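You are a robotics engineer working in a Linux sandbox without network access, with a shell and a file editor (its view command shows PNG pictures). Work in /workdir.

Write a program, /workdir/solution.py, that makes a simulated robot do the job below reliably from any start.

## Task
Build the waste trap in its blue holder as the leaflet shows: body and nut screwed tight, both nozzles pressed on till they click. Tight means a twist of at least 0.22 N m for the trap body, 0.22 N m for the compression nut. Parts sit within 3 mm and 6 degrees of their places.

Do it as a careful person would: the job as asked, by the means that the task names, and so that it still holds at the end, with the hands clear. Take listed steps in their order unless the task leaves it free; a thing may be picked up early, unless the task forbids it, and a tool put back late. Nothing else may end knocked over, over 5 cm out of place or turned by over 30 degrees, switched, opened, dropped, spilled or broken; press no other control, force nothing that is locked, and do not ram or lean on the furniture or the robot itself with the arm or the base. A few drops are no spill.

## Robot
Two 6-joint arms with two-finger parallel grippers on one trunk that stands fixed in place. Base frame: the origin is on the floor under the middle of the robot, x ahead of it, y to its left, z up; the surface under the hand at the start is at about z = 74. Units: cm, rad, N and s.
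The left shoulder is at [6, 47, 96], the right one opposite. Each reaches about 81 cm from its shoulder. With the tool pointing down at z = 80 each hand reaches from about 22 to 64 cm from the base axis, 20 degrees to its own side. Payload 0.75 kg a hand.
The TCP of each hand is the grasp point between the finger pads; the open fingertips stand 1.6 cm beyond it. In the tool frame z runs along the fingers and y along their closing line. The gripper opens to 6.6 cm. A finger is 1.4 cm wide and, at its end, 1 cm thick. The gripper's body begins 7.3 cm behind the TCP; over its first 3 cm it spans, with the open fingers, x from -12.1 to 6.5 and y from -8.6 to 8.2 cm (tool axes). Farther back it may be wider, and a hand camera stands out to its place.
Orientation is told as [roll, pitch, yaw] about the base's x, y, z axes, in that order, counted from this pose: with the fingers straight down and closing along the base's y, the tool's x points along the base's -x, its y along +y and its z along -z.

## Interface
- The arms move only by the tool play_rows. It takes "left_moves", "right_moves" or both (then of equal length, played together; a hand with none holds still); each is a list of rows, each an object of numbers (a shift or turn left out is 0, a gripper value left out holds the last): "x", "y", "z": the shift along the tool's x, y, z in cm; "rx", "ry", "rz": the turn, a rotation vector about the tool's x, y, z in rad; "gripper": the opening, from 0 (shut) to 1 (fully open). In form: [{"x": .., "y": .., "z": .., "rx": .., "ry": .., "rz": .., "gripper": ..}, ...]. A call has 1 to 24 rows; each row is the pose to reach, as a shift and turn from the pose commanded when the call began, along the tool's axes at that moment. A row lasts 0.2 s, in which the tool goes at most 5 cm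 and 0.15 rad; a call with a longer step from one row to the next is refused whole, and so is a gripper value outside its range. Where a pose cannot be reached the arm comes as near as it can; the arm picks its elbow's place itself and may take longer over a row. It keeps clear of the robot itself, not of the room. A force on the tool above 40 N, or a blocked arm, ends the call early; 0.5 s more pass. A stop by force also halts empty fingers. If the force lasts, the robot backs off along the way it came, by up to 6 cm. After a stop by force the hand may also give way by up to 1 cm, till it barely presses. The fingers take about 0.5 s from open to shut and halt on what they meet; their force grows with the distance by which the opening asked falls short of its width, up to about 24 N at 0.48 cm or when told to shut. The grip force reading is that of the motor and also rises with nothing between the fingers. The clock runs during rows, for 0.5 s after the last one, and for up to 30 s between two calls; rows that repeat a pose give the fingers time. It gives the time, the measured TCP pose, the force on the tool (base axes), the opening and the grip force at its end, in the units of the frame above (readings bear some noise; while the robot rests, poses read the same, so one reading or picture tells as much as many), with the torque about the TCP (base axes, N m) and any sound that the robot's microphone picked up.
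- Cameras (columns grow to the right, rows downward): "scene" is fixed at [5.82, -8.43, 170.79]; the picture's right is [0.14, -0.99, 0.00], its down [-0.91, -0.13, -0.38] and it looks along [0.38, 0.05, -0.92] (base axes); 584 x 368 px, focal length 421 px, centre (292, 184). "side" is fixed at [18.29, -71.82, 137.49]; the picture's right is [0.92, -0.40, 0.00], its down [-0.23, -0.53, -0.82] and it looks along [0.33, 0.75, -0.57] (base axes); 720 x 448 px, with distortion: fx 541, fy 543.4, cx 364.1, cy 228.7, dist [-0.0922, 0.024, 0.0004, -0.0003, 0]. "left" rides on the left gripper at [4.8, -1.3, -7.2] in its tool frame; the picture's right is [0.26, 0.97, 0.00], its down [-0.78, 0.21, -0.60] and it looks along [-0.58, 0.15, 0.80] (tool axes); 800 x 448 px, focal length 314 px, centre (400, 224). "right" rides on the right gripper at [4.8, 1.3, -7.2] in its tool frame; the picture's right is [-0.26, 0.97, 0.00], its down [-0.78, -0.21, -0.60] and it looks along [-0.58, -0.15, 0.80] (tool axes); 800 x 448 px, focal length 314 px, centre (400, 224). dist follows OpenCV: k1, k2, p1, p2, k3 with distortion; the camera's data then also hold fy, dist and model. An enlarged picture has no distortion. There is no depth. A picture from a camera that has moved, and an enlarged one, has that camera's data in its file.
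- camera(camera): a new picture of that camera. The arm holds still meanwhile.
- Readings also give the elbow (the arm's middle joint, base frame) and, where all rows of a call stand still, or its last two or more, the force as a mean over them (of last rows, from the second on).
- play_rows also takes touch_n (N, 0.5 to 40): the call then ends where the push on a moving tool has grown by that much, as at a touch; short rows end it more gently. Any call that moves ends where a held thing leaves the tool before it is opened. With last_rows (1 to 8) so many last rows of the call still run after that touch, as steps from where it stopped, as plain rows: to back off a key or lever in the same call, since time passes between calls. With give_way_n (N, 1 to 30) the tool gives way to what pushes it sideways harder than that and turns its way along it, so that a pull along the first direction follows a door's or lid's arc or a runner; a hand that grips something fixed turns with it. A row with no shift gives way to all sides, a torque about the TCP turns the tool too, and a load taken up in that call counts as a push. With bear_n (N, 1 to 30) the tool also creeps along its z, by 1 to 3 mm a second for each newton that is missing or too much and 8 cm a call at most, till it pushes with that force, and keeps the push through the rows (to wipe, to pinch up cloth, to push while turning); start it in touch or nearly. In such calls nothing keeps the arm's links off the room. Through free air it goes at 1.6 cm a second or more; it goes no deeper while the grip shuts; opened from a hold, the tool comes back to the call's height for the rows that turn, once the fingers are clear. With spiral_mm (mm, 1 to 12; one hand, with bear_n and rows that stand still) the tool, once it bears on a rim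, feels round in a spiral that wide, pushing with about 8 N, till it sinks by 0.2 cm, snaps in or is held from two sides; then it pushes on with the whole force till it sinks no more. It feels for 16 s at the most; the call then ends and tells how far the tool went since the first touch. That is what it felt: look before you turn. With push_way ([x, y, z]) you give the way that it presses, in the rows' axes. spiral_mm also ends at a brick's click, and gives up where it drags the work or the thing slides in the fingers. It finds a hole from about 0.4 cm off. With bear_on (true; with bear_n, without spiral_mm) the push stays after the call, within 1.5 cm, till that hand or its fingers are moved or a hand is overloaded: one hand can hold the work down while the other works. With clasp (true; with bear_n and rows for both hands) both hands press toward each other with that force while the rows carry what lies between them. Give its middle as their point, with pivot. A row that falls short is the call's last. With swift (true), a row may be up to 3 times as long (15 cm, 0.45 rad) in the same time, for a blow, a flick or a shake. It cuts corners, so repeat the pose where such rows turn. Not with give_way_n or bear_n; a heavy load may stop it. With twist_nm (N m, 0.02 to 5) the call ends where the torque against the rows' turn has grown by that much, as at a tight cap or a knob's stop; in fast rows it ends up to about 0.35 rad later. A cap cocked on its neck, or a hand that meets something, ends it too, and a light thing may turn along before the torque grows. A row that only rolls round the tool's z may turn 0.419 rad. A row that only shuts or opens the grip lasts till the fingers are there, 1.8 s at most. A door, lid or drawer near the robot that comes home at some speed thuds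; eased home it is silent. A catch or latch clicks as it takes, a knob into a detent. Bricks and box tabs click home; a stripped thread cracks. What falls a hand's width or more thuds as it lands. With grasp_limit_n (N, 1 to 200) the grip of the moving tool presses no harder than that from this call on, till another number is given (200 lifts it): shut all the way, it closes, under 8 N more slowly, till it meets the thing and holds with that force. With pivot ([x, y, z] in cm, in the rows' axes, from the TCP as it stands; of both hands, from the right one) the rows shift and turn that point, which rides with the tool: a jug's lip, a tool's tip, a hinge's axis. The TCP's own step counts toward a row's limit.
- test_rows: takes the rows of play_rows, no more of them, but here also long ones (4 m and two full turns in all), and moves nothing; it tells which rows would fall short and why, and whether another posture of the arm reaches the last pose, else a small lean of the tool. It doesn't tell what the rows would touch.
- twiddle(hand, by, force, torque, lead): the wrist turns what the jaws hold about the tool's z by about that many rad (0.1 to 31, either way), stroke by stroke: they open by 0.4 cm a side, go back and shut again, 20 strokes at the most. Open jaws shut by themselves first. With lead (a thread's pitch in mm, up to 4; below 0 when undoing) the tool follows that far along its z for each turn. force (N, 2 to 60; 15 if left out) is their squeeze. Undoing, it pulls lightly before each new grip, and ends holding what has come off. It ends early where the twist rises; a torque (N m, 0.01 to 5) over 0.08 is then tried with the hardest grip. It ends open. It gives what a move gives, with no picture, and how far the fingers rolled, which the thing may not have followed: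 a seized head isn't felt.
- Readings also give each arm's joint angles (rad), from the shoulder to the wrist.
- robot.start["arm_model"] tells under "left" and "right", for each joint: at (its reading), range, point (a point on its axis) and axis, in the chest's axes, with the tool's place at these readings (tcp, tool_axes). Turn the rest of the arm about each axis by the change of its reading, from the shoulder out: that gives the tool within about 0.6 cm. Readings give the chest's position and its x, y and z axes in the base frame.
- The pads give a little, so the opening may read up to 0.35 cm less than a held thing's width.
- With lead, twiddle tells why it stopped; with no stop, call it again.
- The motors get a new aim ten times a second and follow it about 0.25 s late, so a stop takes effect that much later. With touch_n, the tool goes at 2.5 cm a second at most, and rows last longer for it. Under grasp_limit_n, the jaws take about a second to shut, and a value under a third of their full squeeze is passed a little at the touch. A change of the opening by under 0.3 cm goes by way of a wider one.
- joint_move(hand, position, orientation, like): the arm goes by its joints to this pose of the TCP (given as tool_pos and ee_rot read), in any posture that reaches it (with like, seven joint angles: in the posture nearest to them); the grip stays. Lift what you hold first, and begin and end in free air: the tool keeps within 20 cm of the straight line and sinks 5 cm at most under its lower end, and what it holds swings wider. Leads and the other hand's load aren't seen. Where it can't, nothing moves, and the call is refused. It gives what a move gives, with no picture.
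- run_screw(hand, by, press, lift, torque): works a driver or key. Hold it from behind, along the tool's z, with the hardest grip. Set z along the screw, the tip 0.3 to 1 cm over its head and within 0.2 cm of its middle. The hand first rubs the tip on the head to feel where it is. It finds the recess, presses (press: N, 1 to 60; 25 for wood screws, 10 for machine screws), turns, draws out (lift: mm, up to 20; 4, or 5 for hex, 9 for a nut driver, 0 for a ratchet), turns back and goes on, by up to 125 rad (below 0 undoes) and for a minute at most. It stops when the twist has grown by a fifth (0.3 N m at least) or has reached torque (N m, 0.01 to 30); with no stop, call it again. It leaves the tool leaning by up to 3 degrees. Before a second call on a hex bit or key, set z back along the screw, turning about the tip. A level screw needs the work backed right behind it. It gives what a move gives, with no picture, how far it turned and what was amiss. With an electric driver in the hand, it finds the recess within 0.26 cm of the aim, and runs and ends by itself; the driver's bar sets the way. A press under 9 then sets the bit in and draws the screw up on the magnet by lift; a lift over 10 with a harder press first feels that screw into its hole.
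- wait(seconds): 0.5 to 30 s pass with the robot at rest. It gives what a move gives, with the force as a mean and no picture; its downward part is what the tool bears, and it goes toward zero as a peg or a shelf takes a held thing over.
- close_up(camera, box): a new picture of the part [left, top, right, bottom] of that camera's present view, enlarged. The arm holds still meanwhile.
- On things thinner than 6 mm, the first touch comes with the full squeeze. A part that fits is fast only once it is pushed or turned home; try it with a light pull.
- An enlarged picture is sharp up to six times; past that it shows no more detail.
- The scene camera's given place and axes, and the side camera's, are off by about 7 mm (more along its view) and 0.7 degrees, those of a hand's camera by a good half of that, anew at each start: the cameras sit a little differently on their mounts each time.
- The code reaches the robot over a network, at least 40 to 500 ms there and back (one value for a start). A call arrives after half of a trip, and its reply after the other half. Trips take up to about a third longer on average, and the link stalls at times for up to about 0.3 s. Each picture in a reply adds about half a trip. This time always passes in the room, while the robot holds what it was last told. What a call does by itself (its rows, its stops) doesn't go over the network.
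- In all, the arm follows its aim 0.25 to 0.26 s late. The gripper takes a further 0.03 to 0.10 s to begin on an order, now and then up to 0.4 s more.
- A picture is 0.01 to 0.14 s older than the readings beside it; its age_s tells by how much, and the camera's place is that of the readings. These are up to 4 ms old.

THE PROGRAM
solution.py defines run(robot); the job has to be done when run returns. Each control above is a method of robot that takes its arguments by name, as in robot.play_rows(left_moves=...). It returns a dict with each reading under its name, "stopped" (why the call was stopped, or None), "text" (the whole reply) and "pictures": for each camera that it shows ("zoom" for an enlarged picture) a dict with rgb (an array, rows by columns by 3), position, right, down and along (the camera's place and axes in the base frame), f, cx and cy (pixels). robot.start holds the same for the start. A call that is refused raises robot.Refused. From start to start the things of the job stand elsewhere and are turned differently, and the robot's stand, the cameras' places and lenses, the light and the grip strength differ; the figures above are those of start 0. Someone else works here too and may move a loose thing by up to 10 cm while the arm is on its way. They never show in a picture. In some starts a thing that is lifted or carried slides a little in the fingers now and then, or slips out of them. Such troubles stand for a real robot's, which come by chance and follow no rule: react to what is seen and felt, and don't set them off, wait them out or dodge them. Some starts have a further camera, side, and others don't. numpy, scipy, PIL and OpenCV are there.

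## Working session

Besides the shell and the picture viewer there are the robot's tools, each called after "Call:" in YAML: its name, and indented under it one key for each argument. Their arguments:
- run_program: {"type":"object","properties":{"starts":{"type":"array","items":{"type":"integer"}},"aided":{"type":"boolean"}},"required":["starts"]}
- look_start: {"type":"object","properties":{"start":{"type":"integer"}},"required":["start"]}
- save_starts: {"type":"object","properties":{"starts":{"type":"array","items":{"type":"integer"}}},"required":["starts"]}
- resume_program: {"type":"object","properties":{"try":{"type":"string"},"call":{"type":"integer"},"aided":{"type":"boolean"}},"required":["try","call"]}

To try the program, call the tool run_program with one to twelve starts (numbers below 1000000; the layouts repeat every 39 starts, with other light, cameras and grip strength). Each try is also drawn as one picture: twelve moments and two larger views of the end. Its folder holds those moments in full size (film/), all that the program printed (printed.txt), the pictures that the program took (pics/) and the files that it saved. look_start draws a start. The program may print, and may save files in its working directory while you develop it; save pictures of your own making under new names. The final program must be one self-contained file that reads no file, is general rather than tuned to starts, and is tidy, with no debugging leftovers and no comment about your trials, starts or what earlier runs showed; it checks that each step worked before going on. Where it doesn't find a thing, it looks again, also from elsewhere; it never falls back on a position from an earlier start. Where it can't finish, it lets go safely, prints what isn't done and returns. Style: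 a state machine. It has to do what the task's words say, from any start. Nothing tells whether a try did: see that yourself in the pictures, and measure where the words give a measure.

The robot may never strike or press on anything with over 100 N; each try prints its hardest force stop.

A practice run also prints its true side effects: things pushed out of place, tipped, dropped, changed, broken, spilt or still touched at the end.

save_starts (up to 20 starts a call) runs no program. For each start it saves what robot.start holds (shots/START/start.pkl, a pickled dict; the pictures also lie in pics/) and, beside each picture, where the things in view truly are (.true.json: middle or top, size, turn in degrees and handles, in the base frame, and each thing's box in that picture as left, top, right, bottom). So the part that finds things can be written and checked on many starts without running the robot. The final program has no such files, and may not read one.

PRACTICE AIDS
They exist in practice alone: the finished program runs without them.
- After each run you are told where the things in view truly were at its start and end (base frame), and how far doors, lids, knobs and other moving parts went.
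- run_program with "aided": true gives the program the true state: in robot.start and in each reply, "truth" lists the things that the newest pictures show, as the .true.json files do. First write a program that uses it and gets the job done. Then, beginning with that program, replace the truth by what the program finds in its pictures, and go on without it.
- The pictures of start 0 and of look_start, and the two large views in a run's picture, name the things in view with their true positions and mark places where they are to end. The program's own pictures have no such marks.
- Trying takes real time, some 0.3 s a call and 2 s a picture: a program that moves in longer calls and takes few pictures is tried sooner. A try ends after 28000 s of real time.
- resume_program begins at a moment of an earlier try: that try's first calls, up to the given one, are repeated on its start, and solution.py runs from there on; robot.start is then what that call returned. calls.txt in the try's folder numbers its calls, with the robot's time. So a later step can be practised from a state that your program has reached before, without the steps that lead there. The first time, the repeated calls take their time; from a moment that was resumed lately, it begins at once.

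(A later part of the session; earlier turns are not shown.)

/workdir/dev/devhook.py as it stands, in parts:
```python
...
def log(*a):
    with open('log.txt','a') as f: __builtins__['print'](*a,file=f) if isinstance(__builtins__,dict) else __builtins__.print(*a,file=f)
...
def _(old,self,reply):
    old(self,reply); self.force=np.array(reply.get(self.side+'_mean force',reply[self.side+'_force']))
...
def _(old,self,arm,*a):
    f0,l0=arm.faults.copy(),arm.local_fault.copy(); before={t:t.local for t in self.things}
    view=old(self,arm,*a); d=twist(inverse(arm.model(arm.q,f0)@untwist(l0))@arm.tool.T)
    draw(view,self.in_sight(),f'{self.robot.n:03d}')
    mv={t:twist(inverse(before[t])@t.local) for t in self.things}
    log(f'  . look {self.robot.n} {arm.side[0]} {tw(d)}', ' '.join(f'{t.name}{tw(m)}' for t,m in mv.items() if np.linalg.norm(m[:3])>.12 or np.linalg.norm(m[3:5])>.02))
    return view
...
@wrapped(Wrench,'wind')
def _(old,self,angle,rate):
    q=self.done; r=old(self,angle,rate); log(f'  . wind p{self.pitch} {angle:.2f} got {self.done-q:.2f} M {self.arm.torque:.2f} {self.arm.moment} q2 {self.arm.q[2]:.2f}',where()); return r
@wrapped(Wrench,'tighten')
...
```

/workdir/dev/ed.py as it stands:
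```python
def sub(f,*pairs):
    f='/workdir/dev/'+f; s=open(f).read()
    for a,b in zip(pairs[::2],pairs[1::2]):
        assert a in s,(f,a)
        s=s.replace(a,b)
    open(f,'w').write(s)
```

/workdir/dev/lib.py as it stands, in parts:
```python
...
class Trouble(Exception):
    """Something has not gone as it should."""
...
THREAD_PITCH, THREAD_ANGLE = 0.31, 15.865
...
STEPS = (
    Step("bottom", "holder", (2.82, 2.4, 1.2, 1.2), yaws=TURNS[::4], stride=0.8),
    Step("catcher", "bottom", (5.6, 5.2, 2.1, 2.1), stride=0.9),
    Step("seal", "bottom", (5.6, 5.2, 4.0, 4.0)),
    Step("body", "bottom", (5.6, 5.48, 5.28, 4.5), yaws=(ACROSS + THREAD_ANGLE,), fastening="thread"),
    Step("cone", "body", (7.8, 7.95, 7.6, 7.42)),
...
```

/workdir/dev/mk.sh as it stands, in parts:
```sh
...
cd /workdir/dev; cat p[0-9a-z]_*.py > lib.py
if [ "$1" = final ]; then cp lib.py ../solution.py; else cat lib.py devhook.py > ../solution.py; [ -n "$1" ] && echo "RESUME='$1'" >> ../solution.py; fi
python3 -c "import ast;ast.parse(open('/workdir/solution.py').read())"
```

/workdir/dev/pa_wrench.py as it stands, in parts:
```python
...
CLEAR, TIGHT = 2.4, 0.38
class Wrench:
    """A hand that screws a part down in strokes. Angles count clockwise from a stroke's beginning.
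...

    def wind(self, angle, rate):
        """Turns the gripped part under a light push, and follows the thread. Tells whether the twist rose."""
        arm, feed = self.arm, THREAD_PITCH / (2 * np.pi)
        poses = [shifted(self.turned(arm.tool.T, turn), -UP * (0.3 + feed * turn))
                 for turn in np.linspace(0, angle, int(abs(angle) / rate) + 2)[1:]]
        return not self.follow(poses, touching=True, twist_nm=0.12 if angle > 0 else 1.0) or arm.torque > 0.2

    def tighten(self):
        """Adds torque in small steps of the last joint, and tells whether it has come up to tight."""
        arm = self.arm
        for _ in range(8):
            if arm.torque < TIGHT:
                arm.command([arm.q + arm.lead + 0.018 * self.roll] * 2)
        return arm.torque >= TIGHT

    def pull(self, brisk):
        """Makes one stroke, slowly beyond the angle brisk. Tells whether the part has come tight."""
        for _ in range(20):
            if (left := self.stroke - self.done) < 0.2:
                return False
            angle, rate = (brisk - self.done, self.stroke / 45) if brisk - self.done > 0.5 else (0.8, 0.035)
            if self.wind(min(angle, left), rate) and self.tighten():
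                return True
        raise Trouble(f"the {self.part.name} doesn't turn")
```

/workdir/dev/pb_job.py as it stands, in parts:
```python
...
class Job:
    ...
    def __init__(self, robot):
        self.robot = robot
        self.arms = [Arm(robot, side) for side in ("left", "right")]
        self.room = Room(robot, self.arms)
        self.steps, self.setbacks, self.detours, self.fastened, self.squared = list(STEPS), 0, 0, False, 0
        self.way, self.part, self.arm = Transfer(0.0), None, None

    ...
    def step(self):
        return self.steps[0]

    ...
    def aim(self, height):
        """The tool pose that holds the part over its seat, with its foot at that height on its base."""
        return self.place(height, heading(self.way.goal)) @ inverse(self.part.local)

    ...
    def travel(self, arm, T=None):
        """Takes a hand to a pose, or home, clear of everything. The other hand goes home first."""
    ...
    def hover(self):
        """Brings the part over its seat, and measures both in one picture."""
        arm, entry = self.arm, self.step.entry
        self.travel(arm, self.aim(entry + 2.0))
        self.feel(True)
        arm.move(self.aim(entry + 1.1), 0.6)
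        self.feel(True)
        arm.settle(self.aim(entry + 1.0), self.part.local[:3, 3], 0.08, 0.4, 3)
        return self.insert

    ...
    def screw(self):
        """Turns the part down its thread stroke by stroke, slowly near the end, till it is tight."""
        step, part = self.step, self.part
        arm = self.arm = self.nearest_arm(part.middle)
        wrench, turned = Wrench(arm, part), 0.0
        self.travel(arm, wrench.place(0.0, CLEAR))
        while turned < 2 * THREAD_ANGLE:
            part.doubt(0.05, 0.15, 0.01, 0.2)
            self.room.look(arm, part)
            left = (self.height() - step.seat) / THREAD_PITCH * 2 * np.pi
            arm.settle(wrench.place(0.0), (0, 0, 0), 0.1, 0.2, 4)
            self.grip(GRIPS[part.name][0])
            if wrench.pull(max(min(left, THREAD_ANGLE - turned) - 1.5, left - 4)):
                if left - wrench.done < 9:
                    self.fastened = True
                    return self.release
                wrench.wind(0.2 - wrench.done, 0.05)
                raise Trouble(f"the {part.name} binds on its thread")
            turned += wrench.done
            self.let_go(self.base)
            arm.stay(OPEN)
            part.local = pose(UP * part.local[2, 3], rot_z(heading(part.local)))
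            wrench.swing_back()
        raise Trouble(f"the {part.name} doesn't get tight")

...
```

```bash
cd /workdir/dev; cat p8_room.py; cat p5_find.py
```

```text
# ---------------------------------------------------------------- what is known of the room

PARTS = ("pipe", "body", "bottom", "nut", "nozzle", "nozzle", "catcher", "seal", "cone", "washer", "valve", "valve")
# Stretches of the table, counted from the holder, on which things are looked for.
STRETCH = {"board": ((11, -6), (23, 6)), "leaflet": ((24, -20), (40, 20))}
BENCH = ((-14, -40), (29, 40))
FOUND = 0.3


class Room:
    """The things on the bench, as the scene camera and the hands' cameras have shown them."""

    def __init__(self, robot, arms):
        self.robot, self.arms, self.things, self.holder, self.tumbled = robot, arms, [], None, set()
        self.scene, self.gains = Frame(camera_pose(robot.start["pictures"]["scene"])), np.ones(3)

    def named(self, name):
        return [thing for thing in self.things if thing.name == name]

    def without(self, *left_out):
        return [thing for thing in self.things if thing not in left_out]

    def loose(self, name=None):
        """The things, of that name or of any, that are neither fixed nor built in."""
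        return [thing for thing in self.things
                if name in (None, thing.name) and not thing.built and thing.name not in ("holder", "mat")]

    def spare(self):
        """The parts that aren't built in yet."""
        return [thing for thing in self.loose() if thing.name in PARTS]

    def obstacles(self, *left_out):
        """What a hand must keep clear of, with the work of others beside the mat and the arms' own plinth."""
        around = [Thing("neighbours", self.holder.T), Thing("plinth", np.eye(4))]
        return self.without(*left_out, *self.named("mat")) + around

    def in_sight(self):
        """Everything that a picture may show."""
        return self.things + [finger for arm in self.arms for finger in arm.fingers]

    def stretch(self, name):
        return self.holder.T[:2, 3] + np.array(STRETCH.get(name, BENCH))

    def overview(self):
        """A sharp view of the bench from the scene camera. The first one begins with finding the holder."""
        whole = self.robot.camera(camera="scene")["pictures"]["scene"]
        if self.holder is None:
            self.gains = mat_gains(whole, self.scene, spread_points((33, -14), (55, 18), 0.7))
            merit, holder = find(View(whole, self.scene, self.gains), "holder", (20, -30), (65, 30), [])
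            if merit < FOUND:
                raise Trouble("the holder doesn't show")
            self.holder, self.things = holder, [holder, Thing("mat", np.eye(4), holder)]
        view = View(whole, self.scene)
        pixels = view.project(spread_points(*self.stretch("bench"), 2.0))
        pixels, size = pixels[view.holds(pixels, 0)], view.size / 3
        low, span = pixels.min(axis=0), np.ptp(pixels, axis=0)
        corners = itertools.product(*(np.linspace(a, a + max(b - c, 0), int(b / c) + 1)
                                      for a, b, c in zip(low, span, size)))
        boxes = [np.r_[corner, corner + size].tolist() for corner in np.minimum(list(corners), view.size - size)
                 if ((pixels > corner) & (pixels < corner + size)).all(axis=1).sum() > 8]
        tiles = [self.robot.close_up(camera="scene", box=box)["pictures"]["zoom"] for box in boxes]
        view = View(mosaic(whole, tiles), self.scene, self.gains)
        view.expose(self.things)
        return view

    def search(self, view, name, stretch=None):
        """Adds the thing of that name to the room if the view shows it."""
        stretch = self.stretch(name) if stretch is None else stretch
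        merit, thing = find(view, name, *stretch, self.things, name in self.tumbled)
        if merit < 0.45 and name in ("pipe", "body", "bottom"):
            again = find(view, name, *stretch, self.without(*self.named("leaflet")), name in self.tumbled, 14)
            merit, thing = max((merit, thing), again, key=lambda result: result[0])
        if merit < (FOUND if name in PARTS else 0.15):
            return None
        self.things.append(thing)
        return thing

    def missing(self):
        wanted = ("board", "leaflet") + PARTS
        return [name for i, name in enumerate(wanted) if len(self.named(name)) <= wanted[:i].count(name)]

    def register(self, arm, view, shown):
        """Searches for the hand's pose in a view, again and again till the things bear one out. Gives its merit."""
        room, best = self.in_sight(), (-1.0, None)
        for seed in range(6):
            arm.doubt()
            spread = arm.tool.spread
            arm.tool.spread = spread * (1 + seed) ** 1.5
            align(view, shown, room, arm.tool, seed)
            fit([view], shown, room, frames=[arm.tool])
            merit = np.mean(sorted(agreement(view, thing, room) for thing in shown)[-4:])
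            best = max(best, (merit, arm.tool.T), key=lambda result: result[0])
            if merit > 0.3:
                break
        arm.tool.local, arm.tool.spread = best[1], spread
        return best[0]

    def calibrate(self, overview):
        """Ties the scene camera, both hands and all things together. The hands must face the bench."""
        shown = self.without(*self.named("mat"))
        for thing in shown:
            thing.doubt(3.0, *((0.01, 0.001) if thing.name in FURNITURE else (0.05, 0.02)), 0.1)
        self.scene.believe([0.7] * 3 + [0.012] * 3)
        fit([overview], shown, self.things, (5, 3))
        views = [overview]
        for arm in self.arms:
            picture = self.robot.camera(camera=arm.side)["pictures"][arm.side]
            mat = carry(self.holder.T, spread_points((-11, -23), (20, 23), 0.8) - TABLE * UP)
            arm.gains = mat_gains(picture, arm.camera, mat, shown + arm.fingers)
            views.append(View(picture, arm.camera, arm.gains))
            arm.find_fingers(views[-1])
            if self.register(arm, views[-1], shown) < 0.25:
                raise Trouble(f"the {arm.side} hand's picture doesn't match the bench")
            views[-1].expose(self.in_sight())
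        fit(views, shown, self.in_sight(), (6, 4, 3))
        for arm in self.arms:
            arm.learn()
        self.scene.believe(None)
        self.holder.believe(None)
        return views

    def revise(self, view):
        """Looks in a view for the loose things that it doesn't bear out, and for those that are missing."""
        for thing in self.loose():
            if not thing.parent and agreement(view, thing, self.in_sight()) < 0.15:
                self.things.remove(thing)
                if not self.search(view, thing.name):
                    self.things.append(thing)
        for name in self.missing():
            self.search(view, name)

    def look(self, arm, *loosened):
        """Takes a picture from a hand, and fits that hand and the things in view to it.

        The loosened things keep the doubt that they were given; the others hardly move."""
        view = arm.view()
        view.expose(self.in_sight())
        eye = view.camera.T
        shown = [thing for thing in self.without(*self.named("mat"))
                 if 0 < (thing.middle - eye[:3, 3]) @ eye[:3, 2] < 45]
        for thing in self.without(*loosened):
            thing.trust()
        arm.doubt()
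        if np.abs(arm.q - arm.fitted_at).max() > 0.25:
            align(view, [thing for thing in shown if thing is not arm.held], self.in_sight(), arm.tool)
        fit([view], shown, self.in_sight())
        arm.learn()
        return view

    def pin(self, view, thing):
        """Tries four times the doubt on a thing just fitted to a view, and gives the better agreement."""
        room = self.in_sight()
        near = agreement(view, thing, room), 0.05, thing.local
        thing.spread = 16 * thing.spread
        starts, results = guesses(view, [thing], room, thing), [near]
        align(view, [thing], room, thing)
        for thing.local in [thing.local] + starts:
            fit([view], [thing], room, (6, 4, 3), [thing])
            surprise = thing.drift() @ np.linalg.solve(thing.spread, thing.drift())
            results.append((agreement(view, thing, room), -0.003 * surprise, thing.local))
        merit, _, thing.local = max(results, key=lambda result: result[0] + result[1])
        return merit


# ---------------------------------------------------------------- finding things in pictures

# The turn after which a thing looks the same again; round things have none.
PERIOD = {"holder": np.pi, "board": 2 * np.pi, "leaflet": 2 * np.pi, "bottom": np.pi / 3, "body": 2 * np.pi,
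          "pipe": np.pi}
FURNITURE = ("holder", "board", "leaflet")
RINGS = ("seal", "cone", "washer")
FALLEN = 0.64


class Thing(Frame):
    """One thing of the job: loose on the table, riding in a hand, or built in."""

    def __init__(self, name, local, parent=None):
        super().__init__(local, parent, SHAPES[name])
        self.name, self.paint, self.built, self.sure = name, self.solid.pieces[0].paint, False, False

    @property
    def middle(self):
        return carry(self.T, self.solid.middle)

    def loosen(self, frame, deviations):
        """Sets how far a fit may shift and turn the thing, along and about the axes of that frame."""
        carried = adjoint(inverse(self.T) @ frame) * deviations
        carried[5] *= 1.0 if self.name in PERIOD else 0.02
        self.believe(carried @ carried.T)

    def doubt(self, across, height, tilt, turn):
        """Loosens the thing about the point on which it rests."""
        T = self.T
        if lean(T) > 0.1:
            height, tilt = max(height, min(across / 3, 0.3)), max(tilt, turn)
        foot = np.r_[carry(T, self.solid.middle * UP)[:2], carry(T, self.solid.corners)[:, 2].min()]
        self.loosen(pose(foot), [across, across, height, tilt, tilt, turn])

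    def trust(self):
        """Leaves a fit little freedom with a loose thing, less with a built one, and none with the rest."""
        if self.built:
            self.doubt(0.03, 0.01, 0.003, 0.01)
        elif self.name == "holder" or self.parent:
            self.believe(None)
        else:
            self.doubt(0.1, 0.01, 0.002, 0.01)


def attitudes(name, tumbled=False):
    """The orientations in which a thing may rest, each with a handicap for being unusual.

    One that has tumbled may lean on something, and is about as likely in one attitude as in another."""
    if name in FURNITURE:
        turns = np.arange(-0.24, 0.25, 0.06)
        return [(rot_z(a + b), 0.03 * b) for a in turns for b in ((0, np.pi) if name == "board" else (0,))]
    upright = [rot_z(a) for a in np.arange(0, PERIOD.get(name, 0.1), np.pi / 12)]
    tilts = [] if name in RINGS else [0.9, np.pi / 2] if name == "pipe" else [np.pi / 2]
    tilts += [0.5, 1.05, 2.1, 2.6] * tumbled
    rolls = {"body": (0, np.pi), "bottom": (0, np.pi / 6)}.get(name, (0,))
    fallen = [rot_z(a) @ rot_x(tilt) @ rot_z(roll) for tilt in tilts for roll in rolls
              for a in np.arange(20) * np.pi / 10]
    inverted = [R @ rot_x(np.pi) for R in upright if name in ("bottom", "body", "cone", "nut", "washer")]
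    handicaps = (0.0, 0.03, 0.02) if tumbled else (0.0, 0.08, 0.15)
    return [(R, handicap) for group, handicap in zip((upright, fallen, inverted), handicaps) for R in group]


def support_height(points, room):
    """The height of the table, or of the board or holder on it, under each point."""
    heights = np.full(len(points), TABLE)
    for thing in room:
        if thing.name in ("holder", "board"):
            local = carry(inverse(thing.T), points)
            for piece in (piece for piece in thing.solid.pieces if isinstance(piece, Block)):
                low, high = piece.corners.min(axis=0), piece.corners.max(axis=0)
                over = ((local[:, :2] > low[:2]) & (local[:, :2] < high[:2])).all(axis=1)
                heights[over] = np.maximum(heights[over], TABLE + high[2])
    return heights


def dropped(name, T, room=()):
    """The pose T moved up or down till the thing rests on what is under it."""
    points = carry(T, SHAPES[name].corners)
    return shifted(T, UP * (support_height(points, room) - points[:, 2]).max())


def cover(view, things):
    """The pixels that the things hide."""
    hidden = np.zeros(view.size[::-1], np.uint8)
    for thing in things:
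        for piece in thing.solid.pieces:
            pixels = view.project(carry(thing.T, piece.corners)).clip(-1e4, 1e4)
            cv2.fillConvexPoly(hidden, cv2.convexHull(pixels.round().astype(np.int32)), 1)
    return hidden


def spots(view, image, solid, low, high):
    """Places over a stretch of the table where the image shows a blot of the solid's size, best first."""
    blur = 0.35 * np.prod(np.ptp(solid.corners, axis=0)[:2]) ** 0.5
    step, margin = blur / 5, 3 * blur
    x, y = np.meshgrid(*(np.arange(a - margin, b + margin, step) for a, b in zip(low, high)))
    grid = np.stack([x, y, np.full(x.shape, TABLE + solid.middle[2])], axis=-1)
    pixels = view.project(grid)
    seen = lookup(image, pixels)[..., 0] * view.holds(pixels, 0)
    blot = cv2.GaussianBlur(seen, (0, 0), 5) - 0.7 * cv2.GaussianBlur(seen, (0, 0), 12)
    peak = (blot == ndimage.maximum_filter(blot, 11)) & (blot > 0.02)
    peak &= ((grid[..., :2] > low) & (grid[..., :2] < high)).all(axis=-1)
    return grid[peak][np.argsort(-blot[peak])]


def grain(image, floor):
    """The direction of an image's edges as a doubled angle, of full length where they are clear."""
    dx, dy = (cv2.Sobel(np.float32(image), -1, *way, scale=0.25).reshape(*image.shape[:2], -1)
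              for way in ((1, 0), (0, 1)))
    power = (dx * dx + dy * dy).sum(axis=2) + floor ** 2
    return (dx * dx - dy * dy).sum(axis=2) / power, 2 * (dx * dy).sum(axis=2) / power


def matches(view, image, name, spot, tumbled):
    """Scores the thing's silhouette in each attitude near a spot: (score, handicap, pose), best first."""
    solid, eye = SHAPES[name], view.camera.T[:3, 3]
    step = np.clip(solid.radius / 20, 0.1, 0.5)
    half, slack = int(solid.radius / step) + 4, int(0.7 * solid.radius / step) + 2
    grid = np.mgrid[-half - slack:half + slack + 1, -half - slack:half + slack + 1].transpose(1, 2, 0)
    grid = spot + step * grid @ swing(UP, spot - eye).T[:2]
    pixels = view.project(grid)
    seen, edges = lookup(image, pixels)[..., 0] * view.holds(pixels, 0), grain(lookup(view.rgb, pixels), 25)
    rays, found = unit(grid[slack:-slack, slack:-slack] - eye).reshape(-1, 3), []
    for R, handicap in attitudes(name, tumbled):
        T = pose(spot - R @ solid.middle, R)
        inside = np.uint8(cast([(solid, T)], eye, rays)[3] == 0).reshape(2 * half + 1, -1)
        around, rim = cv2.dilate(inside, np.ones((7, 7), np.uint8)) - inside, grain(inside, 0.3)
        kernels = [inside / inside.sum() - around / around.sum(), *(rim / np.hypot(*rim).sum())]
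        score = sum(cv2.matchTemplate(layer, np.float32(kernel), cv2.TM_CCORR)
                    for layer, kernel in zip([seen, *edges], kernels)) / 2
        row, column = np.unravel_index(score.argmax(), score.shape)
        ray = grid[row + half, column + half] - eye
        place = eye + ray * (carry(dropped(name, T), solid.middle)[2] - eye[2]) / ray[2]
        found.append((score.max() - handicap, handicap, pose(place - R @ solid.middle, R)))
    return sorted(found, key=lambda match: -match[0])


def agreement(view, thing, room):
    """From 0 to 1: how much of the thing's outline the view bears out."""
    if not len(outline := Outline(view, thing, room, 4.0)):
        return 0.0
    outline.search(3)
    return outline.misfit(2.5)[1].sum() / (len(outline) + 3)


def hexagon_turn(view, bottom, room):
    """By how much the trap bottom must be turned for the edges of its shaded hexagon to lie on those seen."""
    start, turns, scores = bottom.local, np.radians(np.arange(-30, 30, 2)), []
    for turn in turns:
        bottom.local = start @ pose(R=rot_z(turn))
        outline = Outline(view, bottom, room, 2.0)
        low = np.flatnonzero(outline.points[:, 2] < 1.9)
        if len(low) < 10:
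            break
        line = outline.pixels[low, None] + np.arange(-2, 2.1, 0.5)[:, None] * outline.across[low, None]
        light = lookup(view.shade, line)[..., 0]
        scores.append(np.sqrt(np.abs(light[:, 4:] - light[:, :-4]).max(axis=1)).mean())
    bottom.local = start
    return turns[np.argmax(scores)] if len(scores) == len(turns) else 0.0


def seat(view, name, T, room):
    """A thing fitted to the view from a rough pose, resting on what lies under it."""
    ray = carry(T, SHAPES[name].middle) - view.camera.T[:3, 3]
    if name not in FURNITURE:
        T = shifted(T, ray * (dropped(name, T, room)[2, 3] - T[2, 3]) / ray[2])
    thing = Thing(name, T)
    thing.doubt(2.0, *((0.01, 0.001) if name in FURNITURE else (0.2, 0.02)), 0.15)
    widest = max(0.12 * thing.solid.radius * view.f / np.linalg.norm(ray), 5)
    fit([view], [thing], room + [thing], np.geomspace(widest, 2, 3 if widest < 8 else 5), [thing])
    return thing


def find(view, name, low, high, room, tumbled=False, places=6):
    """The likeliest thing of that name over a stretch of the table, and its merit from 0 to 1."""
    solid, best = SHAPES[name], (0.0, None)
    paint = solid.pieces[0].paint
    image = view.map(paint) * (1 - cover(view, [thing for thing in room if thing.paint == paint]))
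    middle = np.array([*np.add(low, high) / 2, TABLE + solid.middle[2]])
    for spot in [middle] if name in ("board", "leaflet") else spots(view, image, solid, low, high)[:places]:
        tried = []
        for score, handicap, T in matches(view, image, name, spot, tumbled):
            if len(tried) == (10 if tumbled else 3) or score < max(best[0] - 0.2, 0.1):
                break
            if not any(T[:3, 2] @ R[:, 2] > 0.8 and (name != "board" or T[:3, 0] @ R[:, 0] > 0) for R in tried):
                tried.append(T[:3, :3])
                thing = seat(view, name, T, room)
                merit = (score + agreement(view, thing, room + [thing]) - handicap) / 2
                best = max(best, (merit, thing), key=lambda result: result[0])
        if best[0] > 0.62:
            break
    return best


def mosaic(whole, tiles):
    """A picture enlarged, with sharp tiles laid into it at its own brightness."""
    zoom = round(tiles[0]["f"] / whole["f"])
    rgb = cv2.resize(np.float32(whole["rgb"]), None, fx=zoom, fy=zoom, interpolation=cv2.INTER_LINEAR)
    joined = dict(whole, rgb=rgb, **{key: zoom * whole[key] for key in ("f", "cx", "cy")})
    for tile in tiles:
        k = joined["f"] / tile["f"]
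        onto = np.array([[k, 0, joined["cx"] - 0.5 - k * (tile["cx"] - 0.5)],
                         [0, k, joined["cy"] - 0.5 - k * (tile["cy"] - 0.5)]])
        laid = cv2.warpAffine(np.float32(tile["rgb"]), onto, rgb.shape[1::-1], borderValue=(-1e6,) * 3)
        there = laid[..., 0] >= 0
        rgb[there] = laid[there] * np.median((rgb[there] + 1) / (laid[there] + 1))
    return joined


def mat_gains(picture, camera, points, hiders=()):
    """The gains that give the brown mat its usual colour in a picture, from points that mostly lie on it."""
    view = View(picture, camera)
    pixels = view.project(points)
    hidden = cv2.dilate(cover(view, hiders), np.ones((15, 15), np.uint8))
    colours = lookup(view.rgb, pixels[view.holds(pixels) & (lookup(hidden, pixels)[:, 0] == 0)])
    shade = shades(colours) / [0.15, 0.015, 0.01]
    alike = (((shade[:, None] - shade) ** 2).sum(axis=2) < 1) & (colours.mean(axis=1) > 55)
    return MAT_COLOUR / colours[alike[alike.sum(axis=1).argmax()]].mean(axis=0)


def spread_points(low, high, gap):
    return np.array([(x, y, TABLE) for x in np.arange(low[0], high[0], gap)
                     for y in np.arange(low[1], high[1], gap)])
```

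```bash
cd /workdir/dev; mkdir -p bak/h; cp p*_*.py devhook.py bak/h/; python3 - <<'E'
from ed import sub
sub('pa_wrench.py',
'''    def wind(self, angle, rate):
        """Turns the gripped part under a light push, and follows the thread. Tells whether the twist rose."""
''','''    def wind(self, angle, rate, twist_nm):
        """Turns the gripped part under a light push along its thread. Tells whether the twist rose by so much."""
''',
'''twist_nm=0.12 if angle > 0 else 1.0) or arm.torque > 0.2
''','''twist_nm=twist_nm)
''',
'''        """Adds torque in small steps of the last joint, and tells whether it has come up to tight."""
        arm = self.arm
''','''        """Adds torque slowly, and tells whether it has come up to tight.

        A leaning hand swings on round the part, since its last joint alone would bend the part too."""
        arm = self.arm
        if self.pitch:
            return self.wind(min(0.25, self.stroke + 0.1 - self.done), 0.011, TIGHT - 0.08)
''',
'''            if self.wind(min(angle, left), rate) and self.tighten():
''','''            rose = self.wind(min(angle, left), rate, 0.12) or not self.pitch and self.arm.torque > 0.2
            if rose and self.tighten():
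''')
sub('pb_job.py',
'''        self.steps, self.setbacks, self.detours, self.fastened, self.squared = list(STEPS), 0, 0, False, 0
''','''        self.steps, self.setbacks, self.detours, self.squared = list(STEPS), 0, 0, 0
        self.fastened, self.turned = False, 0.0
''',
'''        """Turns the part down its thread stroke by stroke, slowly near the end, till it is tight."""
''','''        """Turns the part down its thread stroke by stroke, slowly near the end, till it is tight.

        A part that resists before the thread's end is eased back and tried anew."""
''',
'''        wrench, turned = Wrench(arm, part), 0.0
''','''        wrench = Wrench(arm, part)
''',
'''        while turned < 2 * THREAD_ANGLE:
''','''        for _ in range(int(2 * THREAD_ANGLE / wrench.stroke)):
''',
'''            if wrench.pull(max(min(left, THREAD_ANGLE - turned) - 1.5, left - 4)):
                if left - wrench.done < 9:
                    self.fastened = True
                    return self.release
                wrench.wind(0.2 - wrench.done, 0.05)
                raise Trouble(f"the {part.name} binds on its thread")
            turned += wrench.done
''','''            tight = wrench.pull(max(min(left, THREAD_ANGLE - self.turned) - 1.5, left - 4))
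            if tight and (self.turned + wrench.done > THREAD_ANGLE - 0.6 or self.setbacks > 2 and left < 6):
                self.fastened = True
                return self.release
            if tight:
                wrench.wind(-0.5 * wrench.done, 0.05, 1.0)
            self.turned += wrench.done
            if tight:
                raise Trouble(f"the {part.name} binds on its thread")
''',
'''        arm, entry = self.arm, self.step.entry
        self.travel(arm, self.aim(entry + 2.0))
''','''        arm, entry, self.turned = self.arm, self.step.entry, 0.0
        self.travel(arm, self.aim(entry + 2.0))
''')
sub('devhook.py','''def _(old,self,angle,rate):
    q=self.done; r=old(self,angle,rate); log(f'  . wind p{self.pitch} ''','''def _(old,self,angle,rate,tw_):
    q=self.done; r=old(self,angle,rate,tw_); log(f'  . wind p{self.pitch} t{tw_} ''')
E
sed -n '/def screw/,/def recover/p' pb_job.py; sed -n 128,160p ../runs/037_start16/log.txt | cut -c1-200
```

```text
    def screw(self):
        """Turns the part down its thread stroke by stroke, slowly near the end, till it is tight.

        A part that resists before the thread's end is eased back and tried anew."""
        step, part = self.step, self.part
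        arm = self.arm = self.nearest_arm(part.middle)
        wrench = Wrench(arm, part)
        self.travel(arm, wrench.place(0.0, CLEAR))
        for _ in range(int(2 * THREAD_ANGLE / wrench.stroke)):
            part.doubt(0.05, 0.15, 0.01, 0.2)
            self.room.look(arm, part)
            left = (self.height() - step.seat) / THREAD_PITCH * 2 * np.pi
            arm.settle(wrench.place(0.0), (0, 0, 0), 0.1, 0.2, 4)
            self.grip(GRIPS[part.name][0])
            tight = wrench.pull(max(min(left, THREAD_ANGLE - self.turned) - 1.5, left - 4))
            if tight and (self.turned + wrench.done > THREAD_ANGLE - 0.6 or self.setbacks > 2 and left < 6):
                self.fastened = True
                return self.release
            if tight:
                wrench.wind(-0.5 * wrench.done, 0.05, 1.0)
            self.turned += wrench.done
            if tight:
                raise Trouble(f"the {part.name} binds on its thread")
            self.let_go(self.base)
            arm.stay(OPEN)
            part.local = pose(UP * part.local[2, 3], rot_z(heading(part.local)))
            wrench.swing_back()
        raise Trouble(f"the {part.name} doesn't get tight")

    def recover(self):
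  . pin body 0.61
  seated True body [-0.    0.03  5.32] lean 0.3 yaw 99 (seat 4.5)
  . truth bottom [-0.3 -0.1] 75.2 t0 y150; catcher [-0.4 -0.2] 77.3 t0 y8; seal [-0.2 -0.1] 79.2 t0 y-124; body [-0.5  1.4] 80.5 t0 y99;
screw [130] t=284 body
  . look 133 l [-0.08  0.02  0.01] [ 0.1 -0.   0. ] 
  . grip 5.69 of 4.4 [ 0.16 -0.28  6.53]
>> Setback: the fingers haven't got the body as they should
recover [139] t=307 body
search [142] t=311 body
  ? truly [([41.3, 2.5, 84.4], 0)]
choose [150] t=317 body
  plan right score -0.20 pitch 11 detour False from [41.57  2.66 84.33] lean 0 body to [41.79  1.12 80.47] lean 0 cpu 0.6
fetch [150] t=317 body
  . look 152 r [0.08 0.09 0.34] [0.2 0.2 0.2] 
  . pin body 0.62
  . look 154 r [-0.    0.03 -0.  ] [-0.   0.1  0. ] 
  . pin body 0.60
screw [156] t=334 body
  . look 159 l [-0.03 -0.01  0.03] [ 0.  -0.   0.1] 
  . grip 4.31 of 4.4 [ 0.21 -0.36  6.53]
  . wind p0.0 5.40 got 5.40 M 0.04 [0.31 0.17 0.02] q2 0.65 [-0.04  0.2   4.9 ] lean 0.5 yaw 150 F [-2.  4.  5.] op 4.29
  . look 174 l [-0.02  0.02  0.02] [-0.  -0.1  0. ] 
  . grip 4.35 of 4.4 [-0.1  -0.29  6.68]
  . wind p0.0 5.40 got 5.39 M 0.09 [0.17 0.3  0.07] q2 0.67 [0.07 0.16 4.65] lean 0.6 yaw -164 F [-2.  2.  4.] op 4.34
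  . look 188 l [-0.02 -0.    0.04] [-0. -0.  0.] 
  . grip 4.38 of 4.4 [-0.38 -0.1   6.59]
  . wind p0.0 2.92 got 2.92 M 0.01 [-0.29 -0.11  0.01] q2 0.66 [-0.14 -0.39  4.58] lean 1.5 yaw 27 F [-15.  19.  -1.] op 4.38
  . wind p0.0 0.80 got 0.79 M 0.10 [0.46 0.68 0.05] q2 0.67 [-0.46 -0.28  4.55] lean 1.3 yaw -19 F [ 12. -15.  10.] op 4.31
  . wind p0.0 0.80 got 0.79 M 0.05 [0.66 0.41 0.01] q2 0.68 [-0.48  0.1   4.49] lean 0.8 yaw -64 F [ 2. -2.  7.] op 4.35
   ! [196] stopped in row 15 (left hand): the torque grew by the amount asked | 
  . wind p0.0 0.80 got 0.47 M 0.03 [ 0.38  0.04 -0.04] q2 0.68 [-0.11  0.31  4.42] lean 0.6 yaw -91 F [  9. -11.   5.] op 4.35
  tighten True by 0.033 M 0.44 [-0.1   0.3   4.44] lean 0.5 yaw -92 F [  7. -10.   3.] op 4.35
release [201] t=451 body
```

```bash
cd /workdir/dev; cat p4_shapes.py; cat p9_plan.py
```

```text
# ---------------------------------------------------------------- the things of the job, z = 0 at the foot

def turned(paint, *profile, at=None):
    return Lathe(profile, paint, at)


def holder_shape():
    wall = [(3.92, 1.2), (3.92, 2.82), (2.8, 2.82), (2.61, 2.65), (2.61, 1.2)]
    sides = [Block([(*hexagon(r)[j], z) for r, z in wall for j in (k - 1, k)], SLATE) for k in range(6)]
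    screws = [turned(STEEL, (0, 1.1), (0.3, 1.1), (0.3, 1.42), (0, 1.42), at=pose((x, y, 0)))
              for x in (-4, 4) for y in (-5, 5)]
    return Solid(box(-4.98, 4.98, -5.97, 5.97, 0, 1.2, SLATE), *sides, *screws)


def leaflet_shape():
    """A sheet that leans back from its foot; only its lower edges stand out against the table."""
    sheet = [[(0.525 * z + back, y, z) for back in (0, 0.3) for z in heights for y in (-21, 21)]
             for heights in ((0.1, 10), (10, 26.3))]
    return Solid(Block(sheet[0], WHITE, [(0, 1), (0, 2), (1, 3)]), Block(sheet[1], WHITE, []))


def body_shape():
    shell = turned(WHITE, (2.9, 0), (2.9, 5.77), (2.2, 5.77), (2.2, 7.8), (1.89, 7.8), (1.64, 7.35),
                   (1.64, 5.5), (2.5, 5.5), (2.5, 0))
    outlet = turned(WHITE, (0, 2.51), (1.6, 2.51), (1.6, 4.52), (1.95, 4.52), (1.95, 6), (1.33, 6), (1.33, 3),
                    (0, 3), at=pose((0, 0, 3.48), rot_y(np.pi / 2)))
    return Solid(shell, outlet)


def pipe_shape():
    tube = turned(WHITE, (1.28, 0), (1.6, 0), (1.6, 10.03), (2.1, 10.03), (2.1, 11.5), (1.28, 11.5))
    sockets = [turned(WHITE, (0, 6.4), (1.255, 6.4), (1.255, 9.5), (0.86, 9.5), (0.86, 8), (0, 8),
                      at=pose((side * 4.8, 0, 0))) for side in (-1, 1)]
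    arms = [turned(WHITE, (0, 1.36), (0.91, 1.36), (0.91, 3.9), (0, 3.9),
                   at=pose((0, 0, 7), rot_y(side * np.pi / 2))) for side in (-1, 1)]
    return Solid(tube, *sockets, *arms)


def finger_shape(side):
    """One finger in the tool frame, with y counted from its pad."""
    mirror = [1, side, 1]
    blade = [(0.87, -0.04, 1.6), (0.87, 0.16, 1.6), (-0.11, -0.04, 1.6), (-0.11, 0.16, 1.6),
             (1.78, 0.4, -3), (1.78, 2.18, -3), (-2.11, 0.51, -4), (-2.11, 2.2, -4)]
    root = [(1.8, 0.5, -3), (1.8, 2.3, -3), (-2.3, 0.6, -4), (-2.3, 2.3, -4),
            (-3.4, 0.8, -7.3), (-3.4, 2.4, -7.3), (2.2, 0.7, -7.3), (2.2, 2.4, -7.3)]
    knuckle = [(2 + 1.25 * np.cos(t), y, 1.25 * np.sin(t) - 5.6) for t in np.arange(10) * np.pi / 5
               for y in (0.55, 2.35)]
    return Solid(Block(np.multiply(blade, mirror), BLACK, [(1, 5), (0, 2), (2, 6)]),
                 Block(np.multiply(root, mirror), BLACK, []), Block(np.multiply(knuckle, mirror), BLACK, []))


FINGERS = {side: finger_shape(side) for side in (1, -1)}

SHAPES = {
    "holder": holder_shape(),
    "mat": Solid(box(-12, 22, -25, 25, -1, -0.5, MAT, [])),
    "neighbours": Solid(*(box(-14, 28, side * near, side * 70, 0, high, NOTHING)
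                          for side in (1, -1) for near, high in ((32.5, 2), (37, 8)))),
    "plinth": Solid(box(-20, 19.4, -70, 70, 78, 83.9, NOTHING)),
    "board": Solid(box(-3.6, 3.6, -19, 19, 0, 0.78, SAGE), box(-3.4, 3.4, 14.15, 15.9, 0.78, 1.58, SAGE),
                   turned(SAGE, (0, 0.78), (1.21, 0.78), (1.21, 2.85), (0, 2.85), at=pose((0, -12.5, 0)))),
    "leaflet": leaflet_shape(),
    "bottom": Solid(turned(WHITE, (0, 2.02), (2.82, 2.02), (2.82, 4.06), (2.44, 4.06), (2.44, 5.6), (2.11, 5.6),
                           (2.11, 2.48), (0, 2.48)), prism(hexagon(2.44), 0, 2.02, WHITE)),
    "catcher": Solid(turned(BLUE, (0, 0), (1.85, 0), (1.97, 0.15), (1.97, 2.28), (1.73, 2.28), (1.73, 0.2),
                            (0.355, 0.2), (0.355, 3.78), (0.65, 3.78), (0.65, 5), (0, 5))),
    "seal": Solid(turned(BLACK, (2.57, 0), (2.825, 0), (2.88, 0.055), (2.88, 0.445), (2.825, 0.5), (2.57, 0.5),
                         (2.515, 0.445), (2.515, 0.055))),
    "body": body_shape(),
    "cone": Solid(turned(RED, (1.65, 0), (1.72, 0), (1.87, 0.45), (2.145, 0.45), (2.145, 0.9), (1.68, 0.9))),
    "nut": Solid(turned(GREY, (2.3, 0), (2.64, 0), (2.64, 2.2), (1.78, 2.2), (1.64, 2.05), (1.64, 1.9),
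                        (2.3, 1.9))),
    "pipe": pipe_shape(),
    "valve": Solid(turned(YELLOW, (0, 0), (0.69, 0), (0.8, 0.12), (0.8, 1.47), (0.6, 1.47), (0.6, 2.68),
                          (0.48, 2.8), (0, 2.8))),
    "nozzle": Solid(turned(GREY, (1.3, 0), (1.62, 0), (1.62, 1.3), (1.02, 1.3), (1.05, 3.8), (0.9, 4.4),
                           (0.68, 4.4), (0.68, 1), (1.3, 1))),
    "washer": Solid(turned(GREEN, (0.95, 0), (1.2, 0), (1.2, 0.73), (1.99, 0.73), (1.99, 1.2), (0.95, 1.2))),
}


# ---------------------------------------------------------------- keeping clear, and choosing grasps

def lattice(x, y, z, gap):
    return np.array(list(itertools.product(*(np.linspace(a, b, int((b - a) / gap) + 2) for a, b in (x, y, z)))))


def finger_points():
    """Points on one finger, from its least and greatest x and y at several z."""
    known, *bounds = np.transpose([(-7.3, -3.4, 3.3, 0.7, 2.5), (-4, -2.3, 3.0, 0.5, 2.3), (-3, -1.9, 1.8, 0.4, 2.2),
                                   (0, -0.8, 1.2, 0, 1.2), (1.6, -0.7, 0.9, 0, 1.0)])
    depths = np.r_[np.arange(1.6, -1, -0.4), np.arange(-1.5, -7.4, -0.8)]
    sections = zip(depths, *(np.interp(depths, known, bound) for bound in bounds))
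    return np.array([(x, y, z) for z, x0, x1, y0, y1 in sections for x in np.linspace(x0, x1, 3) for y in (y0, y1)])


FINGER_POINTS = finger_points()
BODY_POINTS = np.vstack([lattice((-3.3, 2.6), (-8.6, 8.6), (-10.4, -7.2), 2.0),
                         lattice((-4, 3.5), (-4, 4), (-20, -10), 3.0),
                         lattice((-12.2, -3), (-2.8, 2.8), (-14, -7.3), 2.5),
                         lattice((2.5, 6.6), (-2.8, 2.8), (-11, -6.8), 2.0),
                         *(np.linspace((-3.3, y, z), (-12.2, -2.8, z), 7)[1:-1]
                           for y, z in ((-8.6, -7.3), (-8.6, -10.4), (-5.7, -7.3)))])


@functools.lru_cache(64)
def hand_points(opening):
    """Points all over the gripper in the tool frame, and the room that each needs beyond the fingertips'."""
    finger = FINGER_POINTS + [0, opening / 2, 0]
    points = np.vstack([finger, finger * [1, -1, 1], BODY_POINTS])
    return points, np.clip(-0.1 * points[:, 2], 0, 0.8)


def clearances(points, needs, things, enough):
    """How far each point keeps from the things beyond its need, up to enough."""
    least, squares = np.full(len(points), float(enough)), np.einsum("ij,ij->i", points, points)
    for thing in things:
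        T = thing.T
        for piece, (middle, radius) in zip(thing.solid.pieces, thing.solid.balls):
            middle = carry(T, middle)
            near = np.flatnonzero(squares - points @ (2 * middle) + middle @ middle < (radius + needs + enough) ** 2)
            if len(near):
                beyond = piece.distance((points[near] - T[:3, 3]) @ T[:3, :3]) - needs[near]
                least[near] = np.minimum(least[near], beyond)
    return least


def forearm(arm, q):
    return np.linspace(*arm.linkage.chain(q)[:2], 8)


def arm_clearance(arm, q, things, enough):
    """How far the whole arm and its load keep from the things and the table at joint readings q."""
    T, (points, needs) = arm.true(q), hand_points(arm.opening)
    load = carry(arm.held.local, arm.held.solid.corners) if arm.held else np.zeros((0, 3))
    points = np.vstack([carry(T, points), carry(T, load), forearm(arm, q)])
    needs = np.r_[needs, np.zeros(len(load)), np.full(8, 4.5)]
    return min(clearances(points, needs, things, enough).min(), (points[:, 2] - needs).min() - TABLE)


def climb(arm, q, things):
    """Joint readings, each with its clearance, that lead from q up and into the open in short steps."""
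    steps = [(q, arm_clearance(arm, q, things, 3.0))]
    for _ in range(9):
        (q, room), T = steps[-1], arm.true(steps[-1][0])
        inward = unit((arm.linkage.shoulder - T[:3, 3]) * [1, 1, 0])
        slants = [0 * UP, inward, 3 * inward, -inward, np.cross(UP, inward), np.cross(inward, UP)]
        options = [arm.joints(shifted(T, 3 * unit(UP + slant))) for slant in slants] + [q - 0.05 * np.eye(6)[1]]
        rated = [(via, arm_clearance(arm, via, things, 3.0)) for via in options
                 if via is not None and arm.linkage.allows(via) and np.abs(via - q).max() < 0.4]
        if not (rated := [option for option in rated if option[1] > min(room, 0.8) - 0.3]):
            break
        steps.append(max(rated, key=lambda option: option[1] + 0.15 * arm.true(option[0])[2, 3]))
    return steps


def route(arm, goal, things):
    """Joint readings that lead to goal with as much room as may be, or None: up, across, and down."""
    up, down = climb(arm, arm.q, things), climb(arm, goal, things)
    for wanted in (2.5, 1.5, 0.8):
        for i, j in sorted(itertools.product(range(len(up)), range(len(down))), key=sum):
            (a, room_a), (b, room_b) = up[i], down[j]
            between = np.linspace(a, b, int(np.abs(b - a).max() / 0.05) + 3)[1:-1]
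            if min(room_a, room_b) >= wanted and all(arm_clearance(arm, q, things, 3.0) >= wanted for q in between):
                return [q for q, _ in up[1:i + 1] + down[j::-1]]
    return None


# For each part: its width where it is gripped, how high above its foot the fingertips end, and the usual pitch.
GRIPS = {"bottom": (5.64, 2.5, 0.2), "catcher": (1.3, 3.95, 0.1), "seal": (5.76, -0.25, 0.1), "body": (4.4, 6.1, 0.0),
         "cone": (4.29, 0.28, 0.1), "nut": (5.28, 0.5, 0.0), "pipe": (4.2, 9.9, 0.0), "valve": (1.2, 1.85, 0.2),
         "nozzle": (2.08, 1.6, 0.1), "washer": (3.98, 0.55, 0.1)}
# The width and the height at which a part is gripped from the side of its foot.
FOOT_GRIPS = {"bottom": (5.64, 3.0), "catcher": (3.94, 1.0), "body": (5.8, 0.8), "cone": (4.29, 0.6),
              "nut": (5.28, 0.9), "pipe": (3.2, 2.0), "valve": (1.6, 0.7), "nozzle": (3.24, 0.6), "washer": (3.98, 0.9)}
# How far askew a part may be let go and still right itself.
ASKEW = {"bottom": 0.45, "catcher": 0.6, "seal": 0.6, "body": 0.35, "cone": 1.3, "nut": 0.7, "pipe": 0.0,
         "valve": 0.25, "nozzle": 0.45, "washer": 1.3}
ON_SIDE = 1.42
PINCH, CAMERA = np.array([0.1, 0.0, 1.0]), np.array([4.8, 0.0, -7.2])
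# Scores of transfers: below AWKWARD other ways are weighed, and each detour costs DETOUR.
AWKWARD, HOPELESS, DETOUR = -1.8, -6.0, 0.7


class Hold:
    """A grip on a part: the tool's pose in the part's frame, pitched away from the part's axis.

    The fingers stop short of the usual depth by back, and open wider than the part by play.
    At a seat it costs more if the camera can't see the part's foot, or if the hand lies flat or must press aslant."""

    def __init__(self, name, yaw, pitch, back=0.0, play=1.6):
        self.name, self.yaw, self.pitch = name, yaw, pitch
        self.width, tips, usual = GRIPS[name]
        height = tips + 0.6 * np.cos(pitch) + 0.7 * abs(np.sin(pitch))
        if abs(pitch) > 1.7:
            self.width, height = FOOT_GRIPS.get(name, (self.width, height))
        R = hand_axes(yaw, pitch)
        self.T = pose(height * UP - R @ (PINCH + back * UP), R)
        self.cost = min(abs(pitch - usual), 0.8) + back + 0.4 * (1.6 - play)
        foot = inverse(self.T)[:3, 3] - CAMERA
        self.seat_cost = (3 * max(0.2 + np.arctan2(foot[0], foot[2]), 0) + max(abs(pitch) - 0.8, 0)
                          + (name == "nozzle") * 1.5 * max(abs(pitch) - 0.25, 0))
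        self.wide, self.loose = min(self.width + play, OPEN), min(self.width + 0.8, OPEN)

    def variants(self, step):
        return [Hold(self.name, self.yaw + 2 * step * i, self.pitch + step * j, back, play)
                for i in (-1, 0, 1) for j in (-1, 0, 1) for back in (0, 0.3) for play in (1.6, 0.7)]


def sides(thing):
    """The yaws of the grips that close level on a thing as it rests."""
    up = thing.T[2, :3]
    return TURNS if up[2] > 0.8 else TURNS[::2] if up[2] < -0.8 else np.arctan2(up[1], up[0]) + np.array([0, np.pi])


def holds(thing):
    if lean(thing.T) < FALLEN:
        pitches = (-0.2, 0, 0.1, 0.2, 0.35, 0.5, 0.7, 0.9) + (-0.45, 1.05, 1.2) * int(lean(thing.T) > 0.12)
        return [Hold(thing.name, yaw, pitch) for yaw in TURNS for pitch in pitches]
    return [Hold(thing.name, yaw, sign * pitch, back) for yaw in sides(thing) for sign in (1, -1)
            for pitch in np.arange(0.05, 2.7, 0.1) if abs(pitch - lean(thing.T)) < 1.1 for back in (0, 0.35)]


def away(T):
    """The direction in which a hand leaves the pose T: between upward and backward."""
    return unit(UP - T[:3, 2])


def ease(arm, T, opening, things, rise):
    """From 0 down: how comfortably the hand comes to the pose T from where the shift rise puts it."""
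    points, needs = hand_points(opening)
    points, joints = carry(T, points), []
    if T[2, 2] > -0.3 or abs(T[2, 1]) > 0.5 or (over := (points[:, 2] - needs).min() - TABLE) < -0.4:
        return -np.inf
    for shift in (0, rise, 2.5 * UP):
        joints.append(q := arm.joints(shifted(T, shift)))
        if q is None or not arm.linkage.allows(q, 0.04) or np.abs(q - joints[0]).max() > 0.8:
            return -np.inf
    swept = np.vstack([points, points + 0.4 * rise, points + rise, forearm(arm, joints[0])])
    room = min(clearances(swept, np.r_[needs, needs, needs, np.full(8, 4.0)], things, 0.6).min(), over + 0.45)
    strain = np.mean([max(0.8 - q[2], 0) + max(0.5 - q[4], 0) + 0.03 * q[5] ** 2 + 0.1 * q[3] ** 2 for q in joints])
    shunned = sum(np.exp(-np.sum((T - failed) ** 2)) for failed in arm.shunned)
    return 2 * (room - 0.6) + 6 * min(room - 0.1, 0) + 15 * min(over + 0.02, 0) - strain - shunned


def pick_ease(arm, thing, hold, others):
    T = thing.T @ hold.T
    return ease(arm, T, hold.wide, others, 5 * away(T)) - hold.cost


def resting(name, point, R):
    """The pose of a part that rests on the table in the attitude R, with its middle over a point."""
    return dropped(name, pose(point - R @ (SHAPES[name].middle * UP), R))


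def gap(thing, others):
    """How far a thing keeps from the others, up to 2 cm."""
    points = carry(thing.T, thing.solid.corners)
    return clearances(points, np.zeros(len(points)), others, 2.0).min()


class Transfer:
    """A way to take a thing to a goal pose with one hand. As a detour, it ends on the table."""

    def __init__(self, score, thing=None, arm=None, hold=None, goal=None, detour=False):
        self.score, self.thing, self.arm, self.hold, self.goal, self.detour = score, thing, arm, hold, goal, detour
        self.ends = [thing.T @ hold.T, goal @ hold.T] if arm else []


def best_of(ways):
    return max(ways, key=lambda way: way.score, default=Transfer(-np.inf))


class Planner:
    """Finds how to take one thing somewhere, among the others."""

    def __init__(self, arms, holder, thing, others, picks=None):
        self.arms, self.holder, self.thing, self.others = arms, holder, thing, others
        self.picks = picks or self.rated((arm, hold) for hold in holds(thing) for arm in arms)
        for step in (0.065, 0.03):
            if picks is None and self.picks[0][0] < -1.0:
                finer = self.rated((arm, other) for _, arm, hold in self.picks[:6] for other in hold.variants(step))
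                self.picks = sorted(self.picks + finer, key=lambda pick: -pick[0])

    def rated(self, grips):
        """The grips as (score, arm, hold), best first."""
        picks = [(pick_ease(arm, self.thing, hold, self.others), arm, hold) for arm, hold in grips]
        return sorted(picks, key=lambda pick: -pick[0])

    def direct(self, goals, detour=False):
        """The easiest transfer to one of the (cost, pose) goals. A fallen trap bottom must be stood up first."""
        name, best, known = self.thing.name, Transfer(-np.inf), {}
        if name == "bottom" and lean(self.thing.T) > FALLEN and not detour:
            return best
        (costs, poses), rise = map(np.array, zip(*goals)), UP * (3.0 if detour else LIFT[name] + 0.5)
        for score, arm, hold in self.picks:
            scores, tools = score - costs - (0 if detour else hold.seat_cost), poses @ hold.T
            for k in np.flatnonzero((scores > max(best.score, HOPELESS)) & (np.abs(tools[:, 2, 1]) < 0.25)):
                if scores[k] > best.score:
                    if (key := (arm, (tools[k].round(2) + 0.0).tobytes())) not in known:
                        known[key] = ease(arm, tools[k], hold.loose, self.others, rise)
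                    if (total := scores[k] + known[key]) <= max(best.score, HOPELESS):
                        continue
                    if detour and gap(Thing(name, poses[k]), self.others) < 1.0:
                        costs[k] = np.inf
                    else:
                        best = Transfer(total, self.thing, arm, hold, poses[k], detour)
        return best

    def spots(self, shoulder, shunned, count):
        """A few free (cost, point) places for the thing, handy for that shoulder and far from the shunned points."""
        grid, radius, spots = spread_points((-9, -24), (12, 25), 2.0) - TABLE * UP, self.thing.solid.radius, []
        points = carry(self.holder.T, grid[grid[:, 0] > radius - 12.5])
        crowding = sum(np.maximum(17 - np.linalg.norm((points - place)[:, :2], axis=1), 0) for place in shunned)
        crowding -= clearances(points + 0.5 * UP, np.full(len(points), radius + 4), self.others, 0.0) * 2
        stretch = np.maximum(np.abs(np.linalg.norm((points - shoulder)[:, :2], axis=1) - 44) - 6, 0)
        for cost, point in sorted(zip(0.12 * crowding + 0.04 * stretch, points), key=lambda spot: spot[0]):
            if len(spots) < count and all(np.linalg.norm(point - other) > 9 for _, other in spots):
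                spots.append((cost, point))
        return spots

    def tipped(self, tilts, rest, turns, heights=(0.0,)):
        """The thing's (cost, pose) over the origin, tilted by so much on its way to the tilt rest."""
        yaws = sides(self.thing) if any(tilts) else (0.0,)
        poses = [(abs(tilt - rest), resting(self.thing.name, 0 * UP, rot_y(tilt) @ rot_z(-yaw)))
                 for tilt in set(tilts) for yaw in yaws]
        return [(cost + 0.2 * height, pose(height * UP, rot_z(turn)) @ T)
                for cost, T in poses for turn in turns for height in heights]

    def stagings(self, shoulder, *shunned):
        """Transfers to free spots, best first.

        A fallen thing is stood up or laid down head first, if need be askew so that it tips into place."""
        name, tilt, shunned = self.thing.name, lean(self.thing.T), (*shunned, self.holder.T[:3, 3])
        fallen = tilt > FALLEN or abs(self.picks[0][2].pitch) > 1.0
        askew, heights = ASKEW[name] * fallen, (0, 1.5, 3) if fallen and name in RINGS else (0,)
        options = [(self.tipped(np.linspace(0, askew, 3), 0.0, TURNS, heights), self.spots(shoulder, shunned, 5))]
        tilts = np.pi / 2 + np.linspace(0, 0.4 * (tilt > 2.0), 3)
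        for arm in self.arms if fallen and name not in RINGS else ():
            spots, back = self.spots(arm.linkage.shoulder, shunned, 2), arm.linkage.bearing(shunned[-1]) + np.pi
            options += [(self.tipped(tilts, np.pi / 2, [back + turn]), spots) for turn in (0, -0.6, 0.6)]
        ways = (self.direct([(cost + extra, shifted(T, point * [1, 1, 0])) for extra, T in goals], True)
                for goals, spots in options for cost, point in spots)
        return sorted((way for way in ways if way.arm), key=lambda way: -way.score)

    def plan(self, goals, shoulder, detours=2):
        """The first transfer on the easiest way to one of the goals, scored by the hardest on that way."""
        best = self.direct(goals)
        if best.score < AWKWARD and detours and self.picks[0][0] - DETOUR > best.score:
            ways = self.stagings(shoulder)
            for lying in (False, True):
                for way in [way for way in ways if (lean(way.goal) > ON_SIDE) == lying][:4]:
                    if min(way.score, -1.3 * lying) - DETOUR > best.score + 0.3:
                        staged = Thing(self.thing.name, settled(self.thing.name, way.goal))
                        onward = Planner(self.arms, self.holder, staged, self.others).plan(goals, shoulder, detours - 1)
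                        way.score = min(way.score, onward.score) - DETOUR
                        best = best_of([best, way])
        return best


def settled(name, T):
    """The pose in which a part comes to rest when it is let go on the table at T."""
    turn = swing(T[:3, 2], UP if lean(T) < ON_SIDE else T[:3, 2] * [1, 1, 0])
    return resting(name, carry(T, SHAPES[name].middle * UP), turn @ T[:3, :3])
```

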